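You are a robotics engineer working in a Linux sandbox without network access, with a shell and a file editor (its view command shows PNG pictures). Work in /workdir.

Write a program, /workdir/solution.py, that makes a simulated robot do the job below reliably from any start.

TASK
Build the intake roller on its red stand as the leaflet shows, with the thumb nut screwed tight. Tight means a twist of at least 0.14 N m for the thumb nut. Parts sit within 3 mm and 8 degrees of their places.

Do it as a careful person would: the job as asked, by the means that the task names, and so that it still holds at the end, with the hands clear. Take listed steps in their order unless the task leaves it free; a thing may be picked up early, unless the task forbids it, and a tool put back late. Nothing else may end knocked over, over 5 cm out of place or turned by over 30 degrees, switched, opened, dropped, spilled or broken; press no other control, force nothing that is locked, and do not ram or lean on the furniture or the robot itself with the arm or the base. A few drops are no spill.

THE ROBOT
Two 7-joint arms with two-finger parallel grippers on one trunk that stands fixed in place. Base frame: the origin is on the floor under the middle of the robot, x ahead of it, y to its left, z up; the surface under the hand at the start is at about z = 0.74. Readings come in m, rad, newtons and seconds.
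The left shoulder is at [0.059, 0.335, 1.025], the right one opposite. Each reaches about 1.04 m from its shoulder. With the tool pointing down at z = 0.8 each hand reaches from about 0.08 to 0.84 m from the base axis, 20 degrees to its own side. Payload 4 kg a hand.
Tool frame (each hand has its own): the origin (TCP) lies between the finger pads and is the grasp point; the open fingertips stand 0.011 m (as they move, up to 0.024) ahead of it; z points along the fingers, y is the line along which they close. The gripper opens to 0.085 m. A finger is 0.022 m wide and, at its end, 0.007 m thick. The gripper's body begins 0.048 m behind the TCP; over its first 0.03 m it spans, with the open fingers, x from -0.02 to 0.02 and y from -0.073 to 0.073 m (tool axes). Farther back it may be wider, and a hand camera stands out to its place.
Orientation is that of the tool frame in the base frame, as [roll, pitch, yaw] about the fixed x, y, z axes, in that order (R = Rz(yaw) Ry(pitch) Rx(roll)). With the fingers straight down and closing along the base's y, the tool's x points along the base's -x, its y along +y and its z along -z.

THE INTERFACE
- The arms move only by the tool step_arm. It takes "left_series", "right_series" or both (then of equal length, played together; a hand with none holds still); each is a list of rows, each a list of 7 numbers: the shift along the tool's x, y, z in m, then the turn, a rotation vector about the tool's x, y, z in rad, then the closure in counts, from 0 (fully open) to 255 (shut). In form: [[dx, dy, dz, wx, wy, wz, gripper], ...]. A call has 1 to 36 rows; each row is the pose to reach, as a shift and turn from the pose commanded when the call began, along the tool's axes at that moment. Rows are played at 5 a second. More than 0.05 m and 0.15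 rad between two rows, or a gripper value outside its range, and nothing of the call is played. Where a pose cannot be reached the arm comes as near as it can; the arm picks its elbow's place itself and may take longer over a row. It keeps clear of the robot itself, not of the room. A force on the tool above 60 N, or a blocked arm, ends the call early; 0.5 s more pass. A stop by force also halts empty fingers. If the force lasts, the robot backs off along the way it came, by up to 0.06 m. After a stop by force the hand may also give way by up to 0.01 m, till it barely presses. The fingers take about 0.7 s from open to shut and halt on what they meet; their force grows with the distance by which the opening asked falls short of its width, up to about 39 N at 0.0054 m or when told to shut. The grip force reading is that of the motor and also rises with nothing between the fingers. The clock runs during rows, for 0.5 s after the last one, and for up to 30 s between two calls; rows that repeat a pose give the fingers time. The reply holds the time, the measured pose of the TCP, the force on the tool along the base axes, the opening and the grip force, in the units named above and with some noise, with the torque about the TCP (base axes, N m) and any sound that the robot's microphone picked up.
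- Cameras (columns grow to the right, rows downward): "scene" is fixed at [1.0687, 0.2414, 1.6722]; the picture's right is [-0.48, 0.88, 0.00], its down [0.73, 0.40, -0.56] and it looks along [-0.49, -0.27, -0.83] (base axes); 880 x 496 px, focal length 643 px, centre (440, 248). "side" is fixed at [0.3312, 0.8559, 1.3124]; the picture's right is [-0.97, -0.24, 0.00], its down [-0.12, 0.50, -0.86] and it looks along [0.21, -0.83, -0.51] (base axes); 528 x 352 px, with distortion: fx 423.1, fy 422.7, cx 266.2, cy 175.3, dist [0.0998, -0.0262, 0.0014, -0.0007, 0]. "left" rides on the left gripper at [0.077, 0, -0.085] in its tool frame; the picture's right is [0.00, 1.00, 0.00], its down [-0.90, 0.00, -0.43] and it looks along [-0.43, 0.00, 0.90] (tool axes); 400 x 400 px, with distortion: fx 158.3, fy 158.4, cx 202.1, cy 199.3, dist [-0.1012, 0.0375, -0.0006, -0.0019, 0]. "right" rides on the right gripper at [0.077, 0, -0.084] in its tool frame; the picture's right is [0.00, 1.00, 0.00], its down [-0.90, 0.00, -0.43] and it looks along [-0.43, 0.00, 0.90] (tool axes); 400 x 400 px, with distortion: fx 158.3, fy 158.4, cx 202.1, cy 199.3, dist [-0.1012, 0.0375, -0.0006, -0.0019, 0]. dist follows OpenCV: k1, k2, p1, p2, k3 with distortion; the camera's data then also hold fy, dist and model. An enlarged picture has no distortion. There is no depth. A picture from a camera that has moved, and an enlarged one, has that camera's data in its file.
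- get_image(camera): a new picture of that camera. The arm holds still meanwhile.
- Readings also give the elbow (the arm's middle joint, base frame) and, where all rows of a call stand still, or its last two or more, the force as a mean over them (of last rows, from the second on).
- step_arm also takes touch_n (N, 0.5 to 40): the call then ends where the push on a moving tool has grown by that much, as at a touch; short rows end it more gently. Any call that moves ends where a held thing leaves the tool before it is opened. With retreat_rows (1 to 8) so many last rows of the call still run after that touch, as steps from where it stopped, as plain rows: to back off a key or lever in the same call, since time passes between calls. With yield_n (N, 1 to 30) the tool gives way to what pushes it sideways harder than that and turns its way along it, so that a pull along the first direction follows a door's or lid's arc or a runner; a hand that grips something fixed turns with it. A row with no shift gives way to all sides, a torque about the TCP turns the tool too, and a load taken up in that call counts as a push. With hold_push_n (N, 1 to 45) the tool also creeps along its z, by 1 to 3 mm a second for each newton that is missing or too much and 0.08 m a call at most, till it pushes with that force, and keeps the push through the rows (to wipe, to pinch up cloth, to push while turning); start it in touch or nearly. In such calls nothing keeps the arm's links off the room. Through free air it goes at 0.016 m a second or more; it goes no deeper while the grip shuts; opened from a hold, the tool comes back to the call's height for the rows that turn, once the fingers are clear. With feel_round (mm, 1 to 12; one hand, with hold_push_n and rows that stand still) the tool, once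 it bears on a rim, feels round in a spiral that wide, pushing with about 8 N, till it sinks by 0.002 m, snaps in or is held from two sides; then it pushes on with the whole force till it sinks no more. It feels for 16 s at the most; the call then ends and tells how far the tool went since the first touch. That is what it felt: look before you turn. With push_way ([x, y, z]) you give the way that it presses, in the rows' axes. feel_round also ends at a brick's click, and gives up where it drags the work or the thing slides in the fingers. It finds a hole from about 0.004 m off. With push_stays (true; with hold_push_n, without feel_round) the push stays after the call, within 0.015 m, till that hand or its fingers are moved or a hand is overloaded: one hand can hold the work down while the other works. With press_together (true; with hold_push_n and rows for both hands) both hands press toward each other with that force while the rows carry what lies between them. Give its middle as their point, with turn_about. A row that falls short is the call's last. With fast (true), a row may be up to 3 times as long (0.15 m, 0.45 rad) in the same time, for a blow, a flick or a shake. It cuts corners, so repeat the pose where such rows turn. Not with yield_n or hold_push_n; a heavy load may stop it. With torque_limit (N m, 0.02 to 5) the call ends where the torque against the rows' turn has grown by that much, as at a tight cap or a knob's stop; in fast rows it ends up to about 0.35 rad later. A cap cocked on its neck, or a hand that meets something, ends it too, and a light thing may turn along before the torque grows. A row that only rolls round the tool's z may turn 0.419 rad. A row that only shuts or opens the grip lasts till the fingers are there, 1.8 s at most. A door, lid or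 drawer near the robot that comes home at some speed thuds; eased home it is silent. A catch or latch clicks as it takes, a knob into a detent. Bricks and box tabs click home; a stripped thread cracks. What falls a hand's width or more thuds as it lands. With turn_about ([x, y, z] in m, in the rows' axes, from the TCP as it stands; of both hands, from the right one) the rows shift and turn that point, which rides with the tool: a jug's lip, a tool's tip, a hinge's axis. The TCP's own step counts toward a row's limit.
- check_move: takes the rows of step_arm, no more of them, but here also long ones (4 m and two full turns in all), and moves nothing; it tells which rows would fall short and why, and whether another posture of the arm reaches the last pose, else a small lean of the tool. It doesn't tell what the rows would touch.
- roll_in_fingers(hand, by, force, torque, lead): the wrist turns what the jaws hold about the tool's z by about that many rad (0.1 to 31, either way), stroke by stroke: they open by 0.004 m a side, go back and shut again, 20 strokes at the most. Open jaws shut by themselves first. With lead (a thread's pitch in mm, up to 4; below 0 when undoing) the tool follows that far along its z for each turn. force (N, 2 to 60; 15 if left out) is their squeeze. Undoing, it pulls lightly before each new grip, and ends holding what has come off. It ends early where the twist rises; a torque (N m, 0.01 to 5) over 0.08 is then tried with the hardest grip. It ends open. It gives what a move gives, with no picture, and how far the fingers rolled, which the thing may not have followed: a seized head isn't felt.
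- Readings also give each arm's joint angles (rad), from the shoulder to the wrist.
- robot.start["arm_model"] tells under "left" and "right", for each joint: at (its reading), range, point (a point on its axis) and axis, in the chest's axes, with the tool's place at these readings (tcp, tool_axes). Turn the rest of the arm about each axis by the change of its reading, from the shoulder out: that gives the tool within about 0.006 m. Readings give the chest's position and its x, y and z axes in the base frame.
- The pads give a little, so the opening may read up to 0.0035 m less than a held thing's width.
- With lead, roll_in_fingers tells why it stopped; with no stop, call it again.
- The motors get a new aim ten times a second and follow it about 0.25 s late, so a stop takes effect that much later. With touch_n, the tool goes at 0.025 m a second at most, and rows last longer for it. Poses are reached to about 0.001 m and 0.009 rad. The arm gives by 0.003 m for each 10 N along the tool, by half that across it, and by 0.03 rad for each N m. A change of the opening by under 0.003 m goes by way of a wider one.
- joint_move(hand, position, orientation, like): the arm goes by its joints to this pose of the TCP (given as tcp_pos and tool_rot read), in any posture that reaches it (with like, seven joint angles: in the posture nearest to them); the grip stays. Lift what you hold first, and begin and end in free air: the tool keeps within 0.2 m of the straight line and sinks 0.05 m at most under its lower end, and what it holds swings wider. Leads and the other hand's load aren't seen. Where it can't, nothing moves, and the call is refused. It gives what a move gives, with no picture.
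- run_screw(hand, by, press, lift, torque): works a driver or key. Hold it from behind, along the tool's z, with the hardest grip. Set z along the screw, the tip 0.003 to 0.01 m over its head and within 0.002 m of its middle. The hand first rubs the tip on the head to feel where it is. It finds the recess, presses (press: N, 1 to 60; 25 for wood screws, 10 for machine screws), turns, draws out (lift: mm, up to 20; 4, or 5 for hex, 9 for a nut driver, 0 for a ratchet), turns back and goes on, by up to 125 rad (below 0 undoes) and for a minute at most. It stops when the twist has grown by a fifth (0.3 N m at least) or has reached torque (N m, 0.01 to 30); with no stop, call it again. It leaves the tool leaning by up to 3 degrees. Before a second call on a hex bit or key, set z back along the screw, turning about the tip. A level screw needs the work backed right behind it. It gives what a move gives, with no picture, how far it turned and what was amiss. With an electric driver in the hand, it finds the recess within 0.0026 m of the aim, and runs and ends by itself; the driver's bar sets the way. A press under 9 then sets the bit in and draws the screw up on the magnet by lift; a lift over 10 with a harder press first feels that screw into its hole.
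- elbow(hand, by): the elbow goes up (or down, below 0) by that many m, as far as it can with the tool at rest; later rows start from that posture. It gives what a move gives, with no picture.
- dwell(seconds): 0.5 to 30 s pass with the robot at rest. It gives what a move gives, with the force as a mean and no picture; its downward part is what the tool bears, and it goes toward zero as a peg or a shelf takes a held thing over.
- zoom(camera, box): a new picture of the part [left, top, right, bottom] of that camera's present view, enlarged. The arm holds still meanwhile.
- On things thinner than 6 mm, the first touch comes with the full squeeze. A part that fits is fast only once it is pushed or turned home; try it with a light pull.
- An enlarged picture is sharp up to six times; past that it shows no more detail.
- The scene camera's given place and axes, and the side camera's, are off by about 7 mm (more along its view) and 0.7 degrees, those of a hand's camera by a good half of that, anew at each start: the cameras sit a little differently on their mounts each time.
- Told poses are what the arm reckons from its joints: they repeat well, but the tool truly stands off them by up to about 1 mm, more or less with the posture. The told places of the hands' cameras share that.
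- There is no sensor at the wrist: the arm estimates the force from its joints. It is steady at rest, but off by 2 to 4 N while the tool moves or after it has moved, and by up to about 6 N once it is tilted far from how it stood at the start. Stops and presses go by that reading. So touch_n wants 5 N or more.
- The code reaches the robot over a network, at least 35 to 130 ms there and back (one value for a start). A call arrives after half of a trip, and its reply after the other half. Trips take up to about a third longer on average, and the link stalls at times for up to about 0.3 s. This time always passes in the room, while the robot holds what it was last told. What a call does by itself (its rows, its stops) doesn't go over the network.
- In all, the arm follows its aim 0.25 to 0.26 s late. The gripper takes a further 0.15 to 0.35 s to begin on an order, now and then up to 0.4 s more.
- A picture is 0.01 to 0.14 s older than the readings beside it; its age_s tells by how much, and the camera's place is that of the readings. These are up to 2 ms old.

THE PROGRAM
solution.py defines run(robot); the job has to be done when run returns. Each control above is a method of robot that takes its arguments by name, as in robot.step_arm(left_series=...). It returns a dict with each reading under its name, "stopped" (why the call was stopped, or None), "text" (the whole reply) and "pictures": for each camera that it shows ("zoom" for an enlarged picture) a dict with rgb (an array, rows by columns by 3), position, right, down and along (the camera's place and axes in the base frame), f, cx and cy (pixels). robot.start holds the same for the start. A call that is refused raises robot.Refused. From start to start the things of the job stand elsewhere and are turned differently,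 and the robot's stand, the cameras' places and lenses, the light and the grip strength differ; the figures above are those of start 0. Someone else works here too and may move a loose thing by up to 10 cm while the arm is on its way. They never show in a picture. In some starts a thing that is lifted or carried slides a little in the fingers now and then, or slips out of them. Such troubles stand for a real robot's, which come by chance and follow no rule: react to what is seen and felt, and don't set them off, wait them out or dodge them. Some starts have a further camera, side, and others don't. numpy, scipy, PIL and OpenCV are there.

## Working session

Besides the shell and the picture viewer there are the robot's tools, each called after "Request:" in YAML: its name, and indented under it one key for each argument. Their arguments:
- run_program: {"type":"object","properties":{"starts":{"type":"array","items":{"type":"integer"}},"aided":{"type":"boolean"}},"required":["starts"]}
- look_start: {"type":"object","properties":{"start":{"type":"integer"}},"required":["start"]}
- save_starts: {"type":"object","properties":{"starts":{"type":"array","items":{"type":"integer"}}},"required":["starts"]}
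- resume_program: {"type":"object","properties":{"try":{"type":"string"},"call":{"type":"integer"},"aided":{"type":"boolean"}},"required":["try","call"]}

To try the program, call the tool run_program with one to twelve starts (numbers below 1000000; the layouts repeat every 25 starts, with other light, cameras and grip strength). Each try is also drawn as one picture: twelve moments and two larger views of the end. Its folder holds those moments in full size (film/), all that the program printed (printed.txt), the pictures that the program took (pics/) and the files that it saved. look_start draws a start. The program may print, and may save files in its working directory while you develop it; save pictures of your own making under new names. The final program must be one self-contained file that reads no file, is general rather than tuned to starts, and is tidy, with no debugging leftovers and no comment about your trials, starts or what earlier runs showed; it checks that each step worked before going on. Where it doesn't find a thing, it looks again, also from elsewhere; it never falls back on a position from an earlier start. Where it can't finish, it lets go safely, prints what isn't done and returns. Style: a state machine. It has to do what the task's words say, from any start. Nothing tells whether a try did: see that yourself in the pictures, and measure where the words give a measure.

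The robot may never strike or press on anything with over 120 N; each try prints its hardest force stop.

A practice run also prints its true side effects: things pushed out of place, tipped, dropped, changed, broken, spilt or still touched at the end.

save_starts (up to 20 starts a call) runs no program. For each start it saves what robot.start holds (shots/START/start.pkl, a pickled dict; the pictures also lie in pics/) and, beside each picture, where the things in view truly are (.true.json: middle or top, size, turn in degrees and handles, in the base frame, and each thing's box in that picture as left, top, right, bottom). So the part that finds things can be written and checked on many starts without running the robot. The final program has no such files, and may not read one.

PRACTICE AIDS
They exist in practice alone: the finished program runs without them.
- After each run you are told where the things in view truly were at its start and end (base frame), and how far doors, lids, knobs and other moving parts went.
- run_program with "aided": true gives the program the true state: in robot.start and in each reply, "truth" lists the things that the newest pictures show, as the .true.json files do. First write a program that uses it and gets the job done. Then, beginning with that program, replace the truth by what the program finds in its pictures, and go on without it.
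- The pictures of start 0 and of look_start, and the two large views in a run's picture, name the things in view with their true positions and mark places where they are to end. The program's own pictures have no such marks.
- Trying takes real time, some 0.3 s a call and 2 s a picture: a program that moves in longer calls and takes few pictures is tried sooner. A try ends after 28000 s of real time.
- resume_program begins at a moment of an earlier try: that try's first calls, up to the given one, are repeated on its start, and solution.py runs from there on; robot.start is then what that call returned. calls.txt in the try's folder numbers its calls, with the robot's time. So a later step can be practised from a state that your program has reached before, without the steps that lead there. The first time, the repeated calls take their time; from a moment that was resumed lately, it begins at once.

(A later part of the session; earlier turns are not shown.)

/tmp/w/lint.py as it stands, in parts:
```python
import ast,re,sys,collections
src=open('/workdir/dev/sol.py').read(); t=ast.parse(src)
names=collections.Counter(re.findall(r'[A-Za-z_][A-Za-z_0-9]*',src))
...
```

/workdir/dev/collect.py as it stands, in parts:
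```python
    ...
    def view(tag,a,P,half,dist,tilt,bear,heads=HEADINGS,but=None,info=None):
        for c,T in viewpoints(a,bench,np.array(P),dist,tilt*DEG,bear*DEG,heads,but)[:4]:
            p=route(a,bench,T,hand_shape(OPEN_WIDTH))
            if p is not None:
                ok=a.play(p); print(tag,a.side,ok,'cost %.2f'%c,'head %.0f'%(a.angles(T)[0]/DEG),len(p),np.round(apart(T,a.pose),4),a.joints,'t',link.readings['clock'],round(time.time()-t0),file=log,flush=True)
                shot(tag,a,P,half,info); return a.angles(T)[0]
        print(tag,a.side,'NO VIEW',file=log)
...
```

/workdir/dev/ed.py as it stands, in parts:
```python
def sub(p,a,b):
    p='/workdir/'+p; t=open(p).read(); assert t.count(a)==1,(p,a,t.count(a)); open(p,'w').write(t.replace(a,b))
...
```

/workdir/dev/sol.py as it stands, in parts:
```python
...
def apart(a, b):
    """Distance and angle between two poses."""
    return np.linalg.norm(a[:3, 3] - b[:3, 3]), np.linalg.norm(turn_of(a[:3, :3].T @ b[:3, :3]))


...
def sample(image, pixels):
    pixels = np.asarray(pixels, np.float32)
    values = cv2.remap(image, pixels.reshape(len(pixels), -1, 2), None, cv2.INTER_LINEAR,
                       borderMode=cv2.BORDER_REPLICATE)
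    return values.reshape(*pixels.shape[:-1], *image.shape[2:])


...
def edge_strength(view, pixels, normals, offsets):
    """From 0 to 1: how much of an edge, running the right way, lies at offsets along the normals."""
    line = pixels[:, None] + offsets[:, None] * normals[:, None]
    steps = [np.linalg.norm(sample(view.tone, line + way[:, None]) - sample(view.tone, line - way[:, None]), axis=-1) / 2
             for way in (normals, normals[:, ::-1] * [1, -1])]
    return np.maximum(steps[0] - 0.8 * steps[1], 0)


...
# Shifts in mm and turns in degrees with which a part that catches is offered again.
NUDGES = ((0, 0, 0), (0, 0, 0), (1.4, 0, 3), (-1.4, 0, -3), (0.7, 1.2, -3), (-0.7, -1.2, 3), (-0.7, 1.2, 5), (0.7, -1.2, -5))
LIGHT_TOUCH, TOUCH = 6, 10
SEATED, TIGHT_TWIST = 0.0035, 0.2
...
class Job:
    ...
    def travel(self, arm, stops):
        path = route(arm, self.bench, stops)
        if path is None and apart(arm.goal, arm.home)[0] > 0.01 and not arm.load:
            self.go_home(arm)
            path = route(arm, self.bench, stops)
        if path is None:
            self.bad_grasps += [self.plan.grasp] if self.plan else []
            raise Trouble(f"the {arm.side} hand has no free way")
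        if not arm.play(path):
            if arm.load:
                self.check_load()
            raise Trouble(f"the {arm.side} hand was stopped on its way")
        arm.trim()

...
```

```bash
cd /workdir && cat > /tmp/w/e1.py <<'EOF'
import sys; sys.path.insert(0,'/workdir/dev')
from ed import sub
sub('src/70_job.py',"""        if path is None and apart(arm.goal, arm.home)[0] > 0.01 and not arm.load:""","""        if path is None and apart(arm.goal, arm.home)[0] > 0.01:""")
sub('src/70_job.py',"""NUDGES = ((0, 0, 0), (0, 0, 0), (1.4, 0, 3), (-1.4, 0, -3), (0.7, 1.2, -3), (-0.7, -1.2, 3), (-0.7, 1.2, 5), (0.7, -1.2, -5))""",
"""NUDGES = ((0, 0, 0), (0, 0, 0), (1.4, 0, 3), (-1.4, 0, -3),
          (0.7, 1.2, -3), (-0.7, -1.2, 3), (-0.7, 1.2, 5), (0.7, -1.2, -5))""")
sub('src/45_fit.py',"""    steps = [np.linalg.norm(sample(view.tone, line + way[:, None]) - sample(view.tone, line - way[:, None]), axis=-1) / 2
             for way in (normals, normals[:, ::-1] * [1, -1])]
""","""    steps = [np.linalg.norm(sample(view.tone, line + way) - sample(view.tone, line - way), axis=-1) / 2
             for way in (normals[:, None], normals[:, None, ::-1] * [1, -1])]
""")
open('/workdir/src/55_find.py','a').write('\n\n')
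EOF
python /tmp/w/e1.py; python dev/build.py dev/trace.py; python /tmp/w/lint.py; sed -n 1070,1084p dev/sol.py; grep -n "^# ---" -B3 dev/sol.py | grep -v "^--" | awk -F'[-:]' '{print}' | cut -c1-90 | head -60
```

```text
1866 lines
once ['align', 'approach', 'choose', 'find_stand', 'give_up', 'offer', 'recover', 'regrip', 'release', 'set_aside']
    """The pose of a part that is seen on the shaft, up to `highest` over its seat, or None."""
    def on_axis(frame):
        local = inverse(seat) @ frame
        return np.r_[2000 * local[:2, 3], 200 * local[:2, 2], 30000 * min(local[2, 3] + 0.003, 0)]

    guesses = [seat @ pose(rise * Z) for rise in np.arange(-0.002, highest + 0.008, 0.002)]
    fit = locate(view, kind, guesses, 0.002, on_axis)
    return twin(kind, fit.pose, seat) if fit.edges + 0.3 * fit.colour > 0.6 else None


# ---------------------------------------------------------------------------- planning

HEADINGS = np.arange(-180, 180, 15) * DEG
TRAVEL_MARGINS, TIGHT_MARGINS = (0.04, 0.012), (0.02, 0.004)    # from the ground, from things
APPROACH, RETREAT = 0.045, 0.06
14-from scipy.spatial.distance import cdist
15-from scipy.spatial.transform import Rotation
16-
17:# ---------------------------------------------------------------------------- geometry
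86-    return np.column_stack([radius * np.cos(angle), radius * np.sin(angle), np.full(cou
87-
88-
89:# ---------------------------------------------------------------------------- the kit
152-    """A step did not work out."""
153-
154-
155:# ---------------------------------------------------------------------------- arms
391-        return View(self.link.call("zoom", camera=self.side, box=box)["pictures"]["zoo
392-
393-
394:# ---------------------------------------------------------------------------- picture
482-        return self.eye + rays * (height - self.eye[2]) / np.minimum(rays[..., 2:], -1
483-
484-
485:# ---------------------------------------------------------------------------- how thi
619-}
620-
621-
622:# ---------------------------------------------------------------------------- fitting
820-    return placed(change)
821-
822-
823:# ---------------------------------------------------------------------------- the ben
920-        return np.minimum(room, wrist[..., 0, 0] - 0.17)
921-
922-
923:# ---------------------------------------------------------------------------- finding
1077-    return twin(kind, fit.pose, seat) if fit.edges + 0.3 * fit.colour > 0.6 else None
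1078-
1079-
1080:# ---------------------------------------------------------------------------- planni
1332-    raise Trouble("the thumb nut is out of reach")
1333-
1334-
1335:# ---------------------------------------------------------------------------- the jo
```

Request:
run_program:
  starts: [30021,30006,30018,30000,30001,30004,30005,30009,30010,30011,30013,30014]

```text
start 30021: the program ran to its end; ended at 907 s after 471 calls; force stops 0; side effects: none; picture: runs/025_start30021/film.png
truly, at the start (base frame, m): roller shaft middle [0.74, -0.08, 0.767], turned 0.0 degrees; ball bearing middle [0.658, 0.307, 0.744], turned 67.0 degrees; toothed pulley middle [0.721, -0.429, 0.758], turned -160.0 degrees; roller wheel middle [0.56, 0.15, 0.759], turned -44.0 degrees; short spacer middle [0.601, -0.464, 0.746], turned 87.0 degrees; roller wheel middle [0.514, -0.447, 0.755], turned 95.0 degrees; long spacer middle [0.691, 0.103, 0.764], turned 172.0 degrees; roller wheel middle [0.665, 0.21, 0.759], turned 48.0 degrees; short spacer middle [0.73, 0.169, 0.755], turned 159.0 degrees; roller wheel middle [0.701, -0.352, 0.759], turned -142.0 degrees; ball bearing middle [0.621, 0.019, 0.753], turned -54.0 degrees; thumb nut middle [0.644, -0.286, 0.759], turned 109.0 degrees; roller stand middle [0.605, -0.08, 0.764], turned -90.0 degrees; roller board middle [0.635, -0.08, 0.753], turned -90.0 degrees
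truly, at the end (base frame, m): roller shaft middle [0.605, -0.08, 0.867], turned 147.0 degrees; ball bearing middle [0.605, -0.08, 0.794], turned 27.0 degrees; toothed pulley middle [0.605, -0.08, 0.807], turned -151.0 degrees; roller wheel middle [0.605, -0.08, 0.941], turned -34.0 degrees; short spacer middle [0.605, -0.081, 0.842], turned 117.0 degrees; roller wheel middle [0.605, -0.08, 0.909], turned 86.0 degrees; long spacer middle [0.605, -0.08, 0.884], turned 157.0 degrees; roller wheel middle [0.605, -0.08, 0.859], turned 26.0 degrees; short spacer middle [0.605, -0.08, 0.925], turned 129.0 degrees; roller wheel middle [0.605, -0.08, 0.826], turned -94.0 degrees; ball bearing middle [0.605, -0.08, 0.956], turned -33.0 degrees; thumb nut middle [0.605, -0.08, 0.973], turned 115.0 degrees; roller stand middle [0.605, -0.08, 0.764], turned -90.0 degrees; roller board middle [0.635, -0.08, 0.753], turned -90.0 degrees
CARRY: the short spacer has left the fingers
The roller is built and the thumb nut is tight.

start 30006: the program ran to its end; ended at 962 s after 472 calls; force stops 0; side effects: none; picture: runs/025_start30006/film.png
truly, at the start (base frame, m): roller shaft middle [0.74, -0.13, 0.767], turned 0.0 degrees; ball bearing middle [0.693, -0.076, 0.753], turned -5.0 degrees; toothed pulley middle [0.656, -0.319, 0.758], turned -108.0 degrees; roller wheel middle [0.56, 0.1, 0.759], turned -44.0 degrees; short spacer middle [0.696, -0.128, 0.755], turned -151.0 degrees; roller wheel middle [0.568, -0.564, 0.75], turned -180.0 degrees; long spacer middle [0.649, 0.277, 0.755], turned -58.0 degrees; roller wheel middle [0.707, 0.135, 0.759], turned -96.0 degrees; short spacer middle [0.51, -0.169, 0.755], turned -106.0 degrees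; roller wheel middle [0.658, -0.478, 0.759], turned 140.0 degrees; ball bearing middle [0.64, 0.057, 0.753], turned -157.0 degrees; thumb nut middle [0.745, -0.348, 0.759], turned -106.0 degrees; roller stand middle [0.605, -0.13, 0.764], turned -90.0 degrees; roller board middle [0.635, -0.13, 0.753], turned -90.0 degrees; leaflet middle [0.895, -0.13, 0.873], turned -90.0 degrees
truly, at the end (base frame, m): roller shaft middle [0.605, -0.13, 0.867], turned 148.0 degrees; ball bearing middle [0.605, -0.13, 0.956], turned 88.0 degrees; toothed pulley middle [0.605, -0.13, 0.807], turned -88.0 degrees; roller wheel middle [0.605, -0.13, 0.941], turned -31.0 degrees; short spacer middle [0.605, -0.13, 0.925], turned -168.0 degrees; roller wheel middle [0.605, -0.13, 0.859], turned -151.0 degrees; long spacer middle [0.605, -0.13, 0.884], turned -76.0 degrees; roller wheel middle [0.605, -0.13, 0.909], turned -92.0 degrees; short spacer middle [0.605, -0.131, 0.842], turned -122.0 degrees; roller wheel middle [0.605, -0.13, 0.826], turned 149.0 degrees; ball bearing middle [0.605, -0.13, 0.794], turned -151.0 degrees; thumb nut middle [0.605, -0.13, 0.973], turned -91.0 degrees; roller stand middle [0.605, -0.13, 0.764], turned -90.0 degrees; roller board middle [0.635, -0.13, 0.753], turned -90.0 degrees
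CARRY: the orange wheel has left the fingers
The roller is built and the thumb nut is tight.

start 30018: the program ran to its end; ended at 969 s after 500 calls; force stops 0; side effects: none; picture: runs/025_start30018/film.png
truly, at the start (base frame, m): roller shaft middle [0.74, -0.13, 0.767], turned 0.0 degrees; ball bearing middle [0.667, 0.128, 0.753], turned 169.0 degrees; toothed pulley middle [0.551, -0.562, 0.749], turned -141.0 degrees; roller wheel middle [0.79, 0.141, 0.757], turned -2.0 degrees; short spacer middle [0.754, -0.292, 0.755], turned 61.0 degrees; roller wheel middle [0.661, -0.502, 0.755], turned -141.0 degrees; long spacer middle [0.639, 0.275, 0.755], turned -98.0 degrees; roller wheel middle [0.705, 0.282, 0.75], turned -3.0 degrees; short spacer middle [0.623, 0.013, 0.755], turned 38.0 degrees; roller wheel middle [0.677, -0.246, 0.759], turned -130.0 degrees; ball bearing middle [0.457, -0.111, 0.744], turned -65.0 degrees; thumb nut middle [0.664, -0.354, 0.759], turned -117.0 degrees; roller stand middle [0.605, -0.13, 0.764], turned -90.0 degrees; roller board middle [0.635, -0.13, 0.753], turned -90.0 degrees
truly, at the end (base frame, m): roller shaft middle [0.605, -0.13, 0.867], turned 148.0 degrees; ball bearing middle [0.605, -0.13, 0.794], turned 148.0 degrees; toothed pulley middle [0.605, -0.13, 0.807], turned -92.0 degrees; roller wheel middle [0.604, -0.13, 0.941], turned -32.0 degrees; short spacer middle [0.605, -0.131, 0.842], turned 80.0 degrees; roller wheel middle [0.604, -0.13, 0.909], turned -92.0 degrees; long spacer middle [0.605, -0.13, 0.884], turned -115.0 degrees; roller wheel middle [0.605, -0.13, 0.859], turned -32.0 degrees; short spacer middle [0.605, -0.13, 0.925], turned 36.0 degrees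; roller wheel middle [0.605, -0.13, 0.826], turned -92.0 degrees; ball bearing middle [0.604, -0.13, 0.956], turned -32.0 degrees; thumb nut middle [0.605, -0.13, 0.973], turned -108.0 degrees; roller stand middle [0.605, -0.13, 0.764], turned -90.0 degrees; roller board middle [0.635, -0.13, 0.753], turned -90.0 degrees
CARRY: the toothed pulley has left the fingers
The roller is built and the thumb nut is tight.

start 30000: the program ran to its end; ended at 847 s after 412 calls; force stops 0; side effects: none; picture: runs/025_start30000/film.png
truly, at the start (base frame, m): roller shaft middle [0.74, 0.02, 0.767], turned 0.0 degrees; ball bearing middle [0.654, 0.401, 0.744], turned 137.0 degrees; toothed pulley middle [0.755, -0.385, 0.749], turned 62.0 degrees; roller wheel middle [0.657, 0.291, 0.759], turned 102.0 degrees; short spacer middle [0.455, 0.11, 0.746], turned 84.0 degrees; roller wheel middle [0.573, -0.398, 0.75], turned 103.0 degrees; long spacer middle [0.704, -0.121, 0.764], turned -20.0 degrees; roller wheel middle [0.721, 0.196, 0.759], turned 88.0 degrees; short spacer middle [0.7, -0.028, 0.755], turned 135.0 degrees; roller wheel middle [0.487, -0.347, 0.755], turned -165.0 degrees; ball bearing middle [0.62, 0.128, 0.753], turned -2.0 degrees; thumb nut middle [0.456, 0.02, 0.75], turned -103.0 degrees; roller stand middle [0.605, 0.02, 0.764], turned -90.0 degrees; roller board middle [0.635, 0.02, 0.753], turned -90.0 degrees
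truly, at the end (base frame, m): roller shaft middle [0.605, 0.02, 0.867], turned -34.0 degrees; ball bearing middle [0.605, 0.02, 0.794], turned 85.0 degrees; toothed pulley middle [0.605, 0.02, 0.807], turned 85.0 degrees; roller wheel middle [0.605, 0.02, 0.826], turned 86.0 degrees; short spacer middle [0.605, 0.02, 0.842], turned 96.0 degrees; roller wheel middle [0.605, 0.02, 0.909], turned 86.0 degrees; long spacer middle [0.605, 0.02, 0.884], turned -8.0 degrees; roller wheel middle [0.605, 0.02, 0.859], turned 86.0 degrees; short spacer middle [0.605, 0.019, 0.925], turned 176.0 degrees; roller wheel middle [0.605, 0.02, 0.941], turned -154.0 degrees; ball bearing middle [0.605, 0.02, 0.956], turned -34.0 degrees; thumb nut middle [0.605, 0.02, 0.973], turned -154.0 degrees
The roller is built and the thumb nut is tight.

start 30001: the program ran to its end; ended at 824 s after 411 calls; force stops 0; side effects: none; picture: runs/025_start30001/film.png
truly, at the start (base frame, m): roller shaft middle [0.74, 0.02, 0.767], turned 0.0 degrees; ball bearing middle [0.733, 0.318, 0.753], turned -12.0 degrees; toothed pulley middle [0.657, -0.288, 0.758], turned -31.0 degrees; roller wheel middle [0.426, 0.103, 0.75], turned -176.0 degrees; short spacer middle [0.504, -0.032, 0.755], turned -71.0 degrees; roller wheel middle [0.502, -0.317, 0.759], turned -174.0 degrees; long spacer middle [0.651, 0.285, 0.764], turned 19.0 degrees; roller wheel middle [0.683, 0.224, 0.759], turned 97.0 degrees; short spacer middle [0.65, 0.116, 0.755], turned 90.0 degrees; roller wheel middle [0.737, -0.29, 0.759], turned -138.0 degrees; ball bearing middle [0.717, -0.151, 0.753], turned 33.0 degrees; thumb nut middle [0.6, -0.384, 0.75], turned 44.0 degrees; roller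 stand middle [0.605, 0.02, 0.764], turned -90.0 degrees; roller board middle [0.635, 0.02, 0.753], turned -90.0 degrees
truly, at the end (base frame, m): roller shaft middle [0.605, 0.02, 0.867], turned -34.0 degrees; ball bearing middle [0.605, 0.02, 0.794], turned -34.0 degrees; toothed pulley middle [0.605, 0.02, 0.807], turned -34.0 degrees; roller wheel middle [0.605, 0.02, 0.826], turned -154.0 degrees; short spacer middle [0.605, 0.02, 0.925], turned -90.0 degrees; roller wheel middle [0.605, 0.02, 0.909], turned -154.0 degrees; long spacer middle [0.605, 0.021, 0.884], turned -2.0 degrees; roller wheel middle [0.605, 0.02, 0.859], turned 86.0 degrees; short spacer middle [0.605, 0.02, 0.842], turned 76.0 degrees; roller wheel middle [0.605, 0.02, 0.941], turned -94.0 degrees; ball bearing middle [0.605, 0.02, 0.956], turned 25.0 degrees; thumb nut middle [0.605, 0.02, 0.973], turned 49.0 degrees
The roller is built and the thumb nut is tight.

start 30004: the program ran to its end; ended at 835 s after 425 calls; force stops 0; side effects: none; picture: runs/025_start30004/film.png
truly, at the start (base frame, m): roller shaft middle [0.74, 0.02, 0.767], turned 0.0 degrees; ball bearing middle [0.654, 0.126, 0.753], turned -132.0 degrees; toothed pulley middle [0.699, -0.325, 0.758], turned -117.0 degrees; roller wheel middle [0.56, 0.25, 0.759], turned -44.0 degrees; short spacer middle [0.515, 0.097, 0.755], turned -50.0 degrees; roller wheel middle [0.562, -0.351, 0.755], turned -164.0 degrees; long spacer middle [0.751, 0.169, 0.764], turned -125.0 degrees; roller wheel middle [0.686, 0.254, 0.759], turned 105.0 degrees; short spacer middle [0.648, 0.418, 0.746], turned -53.0 degrees; roller wheel middle [0.692, -0.137, 0.759], turned 171.0 degrees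; ball bearing middle [0.737, -0.245, 0.753], turned -158.0 degrees; thumb nut middle [0.451, -0.324, 0.75], turned 39.0 degrees; roller stand middle [0.605, 0.02, 0.764], turned -90.0 degrees; roller board middle [0.635, 0.02, 0.753], turned -90.0 degrees
truly, at the end (base frame, m): roller shaft middle [0.605, 0.02, 0.867], turned -34.0 degrees; ball bearing middle [0.605, 0.02, 0.794], turned -154.0 degrees; toothed pulley middle [0.605, 0.02, 0.807], turned -94.0 degrees; roller wheel middle [0.605, 0.02, 0.826], turned -34.0 degrees; short spacer middle [0.605, 0.02, 0.925], turned -40.0 degrees; roller wheel middle [0.605, 0.02, 0.909], turned -154.0 degrees; long spacer middle [0.606, 0.02, 0.884], turned -147.0 degrees; roller wheel middle [0.605, 0.02, 0.859], turned 86.0 degrees; short spacer middle [0.605, 0.02, 0.842], turned -84.0 degrees; roller wheel middle [0.605, 0.02, 0.941], turned -154.0 degrees; ball bearing middle [0.605, 0.02, 0.956], turned -154.0 degrees; thumb nut middle [0.605, 0.02, 0.973], turned 18.0 degrees
The roller is built and the thumb nut is tight.

start 30005: the program ran to its end; ended at 895 s after 426 calls; force stops 0; side effects: none; picture: runs/025_start30005/film.png
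truly, at the start (base frame, m): roller shaft middle [0.74, -0.08, 0.767], turned 0.0 degrees; ball bearing middle [0.748, 0.127, 0.753], turned -41.0 degrees; toothed pulley middle [0.648, 0.021, 0.758], turned 14.0 degrees; roller wheel middle [0.684, 0.099, 0.759], turned -81.0 degrees; short spacer middle [0.772, -0.352, 0.755], turned 49.0 degrees; roller wheel middle [0.69, -0.343, 0.759], turned -31.0 degrees; long spacer middle [0.519, 0.008, 0.764], turned -62.0 degrees; roller wheel middle [0.666, 0.302, 0.75], turned 144.0 degrees; short spacer middle [0.643, 0.153, 0.755], turned -83.0 degrees; roller wheel middle [0.485, -0.457, 0.75], turned 77.0 degrees; ball bearing middle [0.571, -0.467, 0.744], turned 175.0 degrees; thumb nut middle [0.6, -0.393, 0.759], turned -164.0 degrees; roller stand middle [0.605, -0.08, 0.764], turned -90.0 degrees; roller board middle [0.635, -0.08, 0.753], turned -90.0 degrees
truly, at the end (base frame, m): roller shaft middle [0.605, -0.08, 0.867], turned 147.0 degrees; ball bearing middle [0.605, -0.08, 0.794], turned -33.0 degrees; toothed pulley middle [0.605, -0.08, 0.807], turned 24.0 degrees; roller wheel middle [0.605, -0.08, 0.941], turned -94.0 degrees; short spacer middle [0.605, -0.08, 0.842], turned 79.0 degrees; roller wheel middle [0.605, -0.08, 0.859], turned -33.0 degrees; long spacer middle [0.605, -0.08, 0.884], turned -51.0 degrees; roller wheel middle [0.605, -0.08, 0.909], turned 147.0 degrees; short spacer middle [0.605, -0.08, 0.925], turned -102.0 degrees; roller wheel middle [0.605, -0.08, 0.826], turned 87.0 degrees; ball bearing middle [0.605, -0.08, 0.956], turned -154.0 degrees; thumb nut middle [0.605, -0.08, 0.973], turned -154.0 degrees; roller stand middle [0.605, -0.08, 0.764], turned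 -90.0 degrees; roller board middle [0.635, -0.08, 0.753], turned -90.0 degrees
The roller is built and the thumb nut is tight.

start 30009: the program ran to its end; ended at 843 s after 404 calls; force stops 0; side effects: none; picture: runs/025_start30009/film.png
truly, at the start (base frame, m): roller shaft middle [0.79, 0.02, 0.767], turned 0.0 degrees; ball bearing middle [0.557, 0.038, 0.753], turned 123.0 degrees; toothed pulley middle [0.605, -0.2, 0.758], turned -67.0 degrees; roller wheel middle [0.61, 0.25, 0.759], turned -44.0 degrees; short spacer middle [0.744, -0.126, 0.755], turned -123.0 degrees; roller wheel middle [0.79, -0.269, 0.759], turned -149.0 degrees; long spacer middle [0.685, 0.278, 0.764], turned 169.0 degrees; roller wheel middle [0.742, 0.365, 0.759], turned -123.0 degrees; short spacer middle [0.806, 0.254, 0.755], turned -8.0 degrees; roller wheel middle [0.755, -0.18, 0.759], turned 94.0 degrees; ball bearing middle [0.679, 0.178, 0.753], turned 64.0 degrees; thumb nut middle [0.7, -0.256, 0.759], turned 44.0 degrees; roller stand middle [0.655, 0.02, 0.764], turned -90.0 degrees; roller board middle [0.685, 0.02, 0.753], turned -90.0 degrees
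truly, at the end (base frame, m): roller shaft middle [0.655, 0.02, 0.867], turned -34.0 degrees; ball bearing middle [0.655, 0.02, 0.794], turned 146.0 degrees; toothed pulley middle [0.655, 0.02, 0.807], turned -94.0 degrees; roller wheel middle [0.655, 0.02, 0.826], turned -35.0 degrees; short spacer middle [0.655, 0.02, 0.925], turned -140.0 degrees; roller wheel middle [0.655, 0.02, 0.909], turned -154.0 degrees; long spacer middle [0.655, 0.02, 0.884], turned 151.0 degrees; roller wheel middle [0.655, 0.02, 0.859], turned -154.0 degrees; short spacer middle [0.655, 0.02, 0.842], turned -37.0 degrees; roller wheel middle [0.655, 0.02, 0.941], turned 86.0 degrees; ball bearing middle [0.655, 0.02, 0.956], turned 86.0 degrees; thumb nut middle [0.655, 0.02, 0.973], turned 43.0 degrees
The roller is built and the thumb nut is tight.

start 30010: the program ran to its end; ended at 821 s after 405 calls; force stops 0; side effects: none; picture: runs/025_start30010/film.png
truly, at the start (base frame, m): roller shaft middle [0.74, 0.02, 0.767], turned 0.0 degrees; ball bearing middle [0.739, 0.281, 0.753], turned 156.0 degrees; toothed pulley middle [0.584, -0.303, 0.758], turned 158.0 degrees; roller wheel middle [0.56, 0.25, 0.759], turned -44.0 degrees; short spacer middle [0.617, 0.16, 0.755], turned -171.0 degrees; roller wheel middle [0.672, -0.303, 0.759], turned -44.0 degrees; long spacer middle [0.673, 0.222, 0.764], turned 129.0 degrees; roller wheel middle [0.743, 0.345, 0.759], turned -96.0 degrees; short spacer middle [0.662, -0.115, 0.755], turned 172.0 degrees; roller wheel middle [0.752, -0.229, 0.759], turned 84.0 degrees; ball bearing middle [0.506, 0.099, 0.753], turned -124.0 degrees; thumb nut middle [0.533, -0.375, 0.75], turned -14.0 degrees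; roller stand middle [0.605, 0.02, 0.764], turned -90.0 degrees; roller board middle [0.635, 0.02, 0.753], turned -90.0 degrees
truly, at the end (base frame, m): roller shaft middle [0.605, 0.02, 0.867], turned -34.0 degrees; ball bearing middle [0.605, 0.02, 0.956], turned 146.0 degrees; toothed pulley middle [0.605, 0.02, 0.807], turned 146.0 degrees; roller wheel middle [0.605, 0.02, 0.826], turned -34.0 degrees; short spacer middle [0.605, 0.02, 0.842], turned 171.0 degrees; roller wheel middle [0.605, 0.02, 0.859], turned -34.0 degrees; long spacer middle [0.605, 0.02, 0.884], turned 109.0 degrees; roller wheel middle [0.605, 0.02, 0.909], turned -154.0 degrees; short spacer middle [0.605, 0.02, 0.925], turned -176.0 degrees; roller wheel middle [0.605, 0.02, 0.941], turned 86.0 degrees; ball bearing middle [0.605, 0.02, 0.794], turned -94.0 degrees; thumb nut middle [0.605, 0.02, 0.973], turned -19.0 degrees
The roller is built and the thumb nut is tight.

start 30011: the program ran to its end; ended at 928 s after 480 calls; force stops 0; side effects: none; picture: runs/025_start30011/film.png
truly, at the start (base frame, m): roller shaft middle [0.74, 0.07, 0.767], turned 0.0 degrees; ball bearing middle [0.682, 0.181, 0.753], turned -58.0 degrees; toothed pulley middle [0.698, -0.126, 0.758], turned 42.0 degrees; roller wheel middle [0.69, 0.319, 0.759], turned -116.0 degrees; short spacer middle [0.694, 0.0, 0.755], turned -80.0 degrees; roller wheel middle [0.655, -0.22, 0.759], turned 2.0 degrees; long spacer middle [0.555, 0.181, 0.764], turned -153.0 degrees; roller wheel middle [0.638, 0.412, 0.759], turned -101.0 degrees; short spacer middle [0.762, 0.218, 0.755], turned 34.0 degrees; roller wheel middle [0.522, -0.323, 0.75], turned 120.0 degrees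; ball bearing middle [0.649, -0.041, 0.753], turned -26.0 degrees; thumb nut middle [0.718, -0.246, 0.759], turned -59.0 degrees; roller stand middle [0.605, 0.07, 0.764], turned -90.0 degrees; roller board middle [0.635, 0.07, 0.753], turned -90.0 degrees
truly, at the end (base frame, m): roller shaft middle [0.605, 0.07, 0.867], turned -34.0 degrees; ball bearing middle [0.605, 0.07, 0.794], turned -94.0 degrees; toothed pulley middle [0.605, 0.069, 0.807], turned 26.0 degrees; roller wheel middle [0.605, 0.07, 0.826], turned -154.0 degrees; short spacer middle [0.605, 0.069, 0.925], turned -36.0 degrees; roller wheel middle [0.605, 0.07, 0.909], turned 26.0 degrees; long spacer middle [0.605, 0.07, 0.884], turned -23.0 degrees; roller wheel middle [0.605, 0.069, 0.859], turned -154.0 degrees; short spacer middle [0.605, 0.07, 0.842], turned 2.0 degrees; roller wheel middle [0.605, 0.07, 0.941], turned 86.0 degrees; ball bearing middle [0.605, 0.07, 0.956], turned -34.0 degrees; thumb nut middle [0.605, 0.07, 0.973], turned -33.0 degrees; roller stand middle [0.605, 0.07, 0.764], turned -90.0 degrees
RELEASE: the long spacer is not on the stand
The roller is built and the thumb nut is tight.

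start 30013: the program ran to its end; ended at 853 s after 406 calls; force stops 0; side effects: none; picture: runs/025_start30013/film.png
truly, at the start (base frame, m): roller shaft middle [0.74, 0.02, 0.767], turned 0.0 degrees; ball bearing middle [0.541, 0.12, 0.753], turned -24.0 degrees; toothed pulley middle [0.659, -0.183, 0.758], turned 9.0 degrees; roller wheel middle [0.705, 0.432, 0.75], turned -126.0 degrees; short spacer middle [0.671, -0.273, 0.755], turned -108.0 degrees; roller wheel middle [0.731, -0.286, 0.759], turned 146.0 degrees; long spacer middle [0.69, -0.108, 0.764], turned 71.0 degrees; roller wheel middle [0.737, 0.309, 0.759], turned 13.0 degrees; short spacer middle [0.62, 0.265, 0.755], turned 82.0 degrees; roller wheel middle [0.753, -0.159, 0.759], turned 171.0 degrees; ball bearing middle [0.619, -0.299, 0.753], turned -12.0 degrees; thumb nut middle [0.531, -0.318, 0.759], turned -81.0 degrees; roller stand middle [0.605, 0.02, 0.764], turned -90.0 degrees; roller board middle [0.635, 0.02, 0.753], turned -90.0 degrees
truly, at the end (base frame, m): roller shaft middle [0.605, 0.02, 0.867], turned -34.0 degrees; ball bearing middle [0.605, 0.02, 0.794], turned -34.0 degrees; toothed pulley middle [0.605, 0.02, 0.807], turned 26.0 degrees; roller wheel middle [0.605, 0.02, 0.826], turned -154.0 degrees; short spacer middle [0.605, 0.02, 0.925], turned -84.0 degrees; roller wheel middle [0.605, 0.02, 0.909], turned -154.0 degrees; long spacer middle [0.605, 0.019, 0.884], turned 84.0 degrees; roller wheel middle [0.605, 0.02, 0.859], turned -34.0 degrees; short spacer middle [0.605, 0.02, 0.842], turned 69.0 degrees; roller wheel middle [0.605, 0.02, 0.941], turned -154.0 degrees; ball bearing middle [0.605, 0.02, 0.956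], turned -34.0 degrees; thumb nut middle [0.605, 0.02, 0.973], turned -91.0 degrees
The roller is built and the thumb nut is tight.

start 30014: the program ran to its end; ended at 988 s after 537 calls; force stops 0; side effects: none; picture: runs/025_start30014/film.png
truly, at the start (base frame, m): roller shaft middle [0.74, -0.03, 0.767], turned 0.0 degrees; ball bearing middle [0.503, -0.072, 0.753], turned -27.0 degrees; toothed pulley middle [0.484, -0.436, 0.749], turned 58.0 degrees; roller wheel middle [0.497, 0.02, 0.759], turned -137.0 degrees; short spacer middle [0.747, -0.233, 0.755], turned 177.0 degrees; roller wheel middle [0.6, -0.435, 0.75], turned -32.0 degrees; long spacer middle [0.808, 0.266, 0.751], turned 97.0 degrees; roller wheel middle [0.643, 0.302, 0.759], turned -65.0 degrees; short spacer middle [0.686, 0.067, 0.755], turned -157.0 degrees; roller wheel middle [0.737, -0.41, 0.75], turned -67.0 degrees; ball bearing middle [0.74, -0.289, 0.753], turned -141.0 degrees; thumb nut middle [0.595, -0.347, 0.759], turned 66.0 degrees; roller stand middle [0.605, -0.03, 0.764], turned -90.0 degrees; roller board middle [0.635, -0.03, 0.753], turned -90.0 degrees; leaflet middle [0.895, -0.03, 0.873], turned -90.0 degrees
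truly, at the end (base frame, m): roller shaft middle [0.605, -0.03, 0.867], turned -33.0 degrees; ball bearing middle [0.605, -0.03, 0.794], turned -35.0 degrees; toothed pulley middle [0.605, -0.03, 0.807], turned 86.0 degrees; roller wheel middle [0.605, -0.03, 0.941], turned -93.0 degrees; short spacer middle [0.605, -0.03, 0.842], turned -156.0 degrees; roller wheel middle [0.605, -0.03, 0.909], turned -33.0 degrees; long spacer middle [0.605, -0.03, 0.884], turned -157.0 degrees; roller wheel middle [0.605, -0.03, 0.859], turned -93.0 degrees; short spacer middle [0.605, -0.031, 0.925], turned -167.0 degrees; roller wheel middle [0.605, -0.03, 0.826], turned -33.0 degrees; ball bearing middle [0.605, -0.03, 0.956], turned -93.0 degrees; thumb nut middle [0.605, -0.03, 0.973], turned 72.0 degrees
OFFER: the ball bearing has turned too far in the fingers
CHOOSE: the long spacer cannot be gripped where it lies
The roller is built and the thumb nut is tight.
```

```bash
cd /workdir && grep -n "TROUBLE" runs/025_*/log.txt; n=$(grep -n "TROUBLE" runs/025_start30011/log.txt | head -1 | cut -d: -f1); sed -n "$((n-48)),$((n+8))p" runs/025_start30011/log.txt | cut -c1-260
```

```text
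runs/025_start30006/log.txt:368:TROUBLE the orange wheel has left the fingers
runs/025_start30011/log.txt:352:TROUBLE the long spacer is not on the stand
runs/025_start30014/log.txt:158:TROUBLE the ball bearing has turned too far in the fingers
runs/025_start30014/log.txt:407:TROUBLE the long spacer cannot be gripped where it lies
runs/025_start30018/log.txt:203:TROUBLE the toothed pulley has left the fingers
runs/025_start30021/log.txt:415:TROUBLE the short spacer has left the fingers
  rise 0.1 mouth 114.0 track [0.9,-0.6,5.]
  #245 step_ l 1 t 409.7 [605.4,76.7,874.8] F [2.,1.,1.] w 49.9 q [-0.52,1.24,-1.12,1.46,0.11,0.73,1.45]  
  #246 step_ l 1 t 410.8 [605.3,76.8,874.7] F [1.,1.,0.] w 62.7 q [-0.52,1.24,-1.12,1.46,0.11,0.73,1.45]  
  #247 step_ l 3 t 412.0 [605.,125.5,910.4] F [1.,0.,-2.] w 62.7 q [-0.62,1.19,-1.16,1.44,0.1,0.85,1.46]  
  fit v93 orange wheel e 0.67 c 0.88 s 89 [605.4,69.1,859.] lean 0.0
  sight_on_shaft [0.4,-0.6,-0.2] [-0.,-0.,-0.] touch 0.1
CHOOSE long spacer real 763 call 249 
  #250 step_ l 9 t 416.6 [499.9,420.5,999.3] F [-1.,-0.,-1.] w 62.7 q [-1.18,0.57,-1.06,1.66,0.09,1.05,1.24]  
APPROACH long spacer real 773 call 250 left cost 0.3 tilt 54 head -88>-90 open 37
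  #251 step_ l 1 t 420.4 [500.2,420.1,999.1] F [-1.,0.,-1.] w 36.8 q [-1.18,0.57,-1.06,1.66,0.08,1.04,1.24]  
  #252 step_ l 8 t 422.6 [556.,190.6,821.] F [-0.,-0.,-1.] w 36.8 q [-0.8,1.3,-1.1,1.64,0.16,0.71,1.6]  
  fit v94 orange wheel e 0.29 c 0.00 s -2 [558.3,180.1,768.4] lean 24.7
  fit v94 long spacer e 0.77 c 0.98 s 43 [555.4,180.6,765.3] lean 0.1
  fit v94 long spacer e 0.76 c 0.98 s 41 [555.4,180.4,764.3] lean 0.0
  fit v96 ball bearing e 0.27 c 1.00 s -2 [550.4,71.,785.] lean 87.6
  fit v97 ball bearing e 0.35 c 1.00 s 3 [641.5,75.4,786.] lean 58.9
GRIP long spacer real 796 call 257 left cost 0.3 tilt 54 head -88>-90 open 37
  #258 step_ l 1 t 429.0 [554.4,190.7,822.3] F [-1.,-2.,-1.] w 36.8 q [-0.8,1.3,-1.1,1.65,0.16,0.7,1.6]  
  #259 step_ l 10 t 431.6 [556.,190.4,776.1] F [1.,1.,0.] w 36.8 q [-0.79,1.39,-1.05,1.63,0.2,0.66,1.64]  
  #260 step_ l 1 t 432.7 [555.8,190.3,775.9] F [1.,1.,1.] w 20.8 q [-0.79,1.39,-1.05,1.63,0.2,0.66,1.64]  
  #261 step_ l 4 t 434.1 [554.6,190.7,821.3] F [2.,1.,-2.] w 20.8 q [-0.8,1.3,-1.1,1.65,0.16,0.71,1.6]  
CARRY long spacer real 802 call 261 
  #263 step_ l 6 t 437.1 [604.8,121.6,1010.6] F [-0.,1.,-1.] w 20.8 q [-0.62,1.04,-1.22,1.35,0.03,1.,1.37]  
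ALIGN long spacer real 805 call 263 
  fit v98 long spacer e 0.61 c 0.54 s 25 [605.6,106.2,1004.1] lean 25.0
  fit v98 long spacer e 0.47 c 0.39 s 14 [602.8,109.1,998.4] lean 0.4
  sight_load [0.7,-4.9,5.7] [-24.8,0.1,-0.1]
  fit v99 shaft's tip e 0.73 c 0.00 s 7 [605.3,69.3,963.3] lean 0.0
  sight_shaft [0.4,-0.4,-0.] [0.1,0.1,0.]
OFFER long spacer real 810 call 266 
  rise 119.8 mouth 94.0 track [0.,-0.1,0.1]
  #267 step_ l 4 t 440.7 [604.8,81.,1011.4] F [0.,2.,-0.] w 20.8 q [-0.26,0.83,-0.97,1.17,0.2,1.18,1.08]  
  #268 step_ l 5 t 442.3 [604.7,80.5,992.7] F [2.,1.,0.] w 20.8 q [-0.26,0.84,-0.96,1.21,0.21,1.14,1.09]  
  #269 step_ l 8 t 444.4 [604.8,80.3,984.5] F [1.,4.,3.] w 20.8 q [-0.26,0.85,-0.96,1.22,0.22,1.12,1.09]  
LOWER long spacer real 818 call 269 
  rise 87.8 mouth 94.0 track [0.2,-0.,0.8]
  #270 step_ l 19 t 448.8 [605.2,87.8,903.2] F [-1.,5.,2.] w 20.8 q [-0.28,0.93,-0.91,1.35,0.26,0.93,1.12] stopped in row 19 (left hand): the force on the tool changed by as much as was asked; the commanded pose now lies on the row's line, as far along as the 
  #271 step_ l 3 t 450.0 [605.2,88.1,903.1] F [0.,5.,0.] w 20.8 q [-0.28,0.93,-0.91,1.35,0.26,0.93,1.12] stopped in row 3 (left hand): the force on the tool changed by as much as was asked; the commanded pose now lies on the row's line, as far along as the too
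RELEASE long spacer real 830 call 271 
  rise 6.3 mouth 94.0 track [-0.,0.3,-0.2]
  #272 step_ l 1 t 450.7 [605.6,87.6,903.1] F [-1.,6.,1.] w 20.8 q [-0.28,0.94,-0.91,1.34,0.25,0.94,1.13]  
  #273 step_ l 1 t 452.7 [605.9,88.6,903.] F [0.,-1.,0.] w 33.6 q [-0.28,0.94,-0.91,1.34,0.25,0.94,1.13]  
  #274 step_ l 3 t 454.1 [605.8,114.2,956.7] F [0.,-0.,-1.] w 33.3 q [-0.34,0.87,-0.95,1.29,0.22,1.06,1.16]  
  fit v100 long spacer e 0.35 c 0.22 s 3 [604.4,70.1,896.3] lean 0.1
  sight_on_shaft None touch 6.3
  #277 step_ l 5 t 457.6 [603.,180.1,886.4] F [1.,2.,-0.] w 33.6 q [-0.77,1.4,-1.22,1.4,0.05,0.94,1.67]  
  fit v101 long spacer e 0.23 c 0.00 s -5 [605.6,69.6,883.8] lean 0.0
  sight_on_shaft None touch 6.3
TROUBLE the long spacer is not on the stand
RECOVER long spacer real 843 call 279 
  #280 step_ l 8 t 461.8 [501.3,420.7,999.7] F [1.,-1.,-2.] w 33.6 q [-1.18,0.58,-1.06,1.65,0.09,1.04,1.24]  
SURVEY long spacer real 846 call 280 
  #281 step_ l 5 t 463.4 [506.4,595.4,1030.8] F [-1.,-2.,-0.] w 33.6 q [-1.24,0.77,-1.,1.18,0.18,1.43,1.45]  
  #286 step_ l 7 t 467.2 [504.4,323.5,1032.2] F [1.,1.,-1.] w 33.6 q [-1.04,0.45,-1.1,1.69,0.02,1.01,1.07]  
  fit v106 ball bearing e 0.26 c 0.79 s -5 [645.9,50.2,765.9] lean 58.4
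  fit v107 ball bearing e 0.34 c 0.00 s 3 [591.1,26.6,764.3] lean 72.4
  fit v108 ball bearing e 0.29 c 0.73 s -2 [638.1,123.4,779.1] lean 57.6
```

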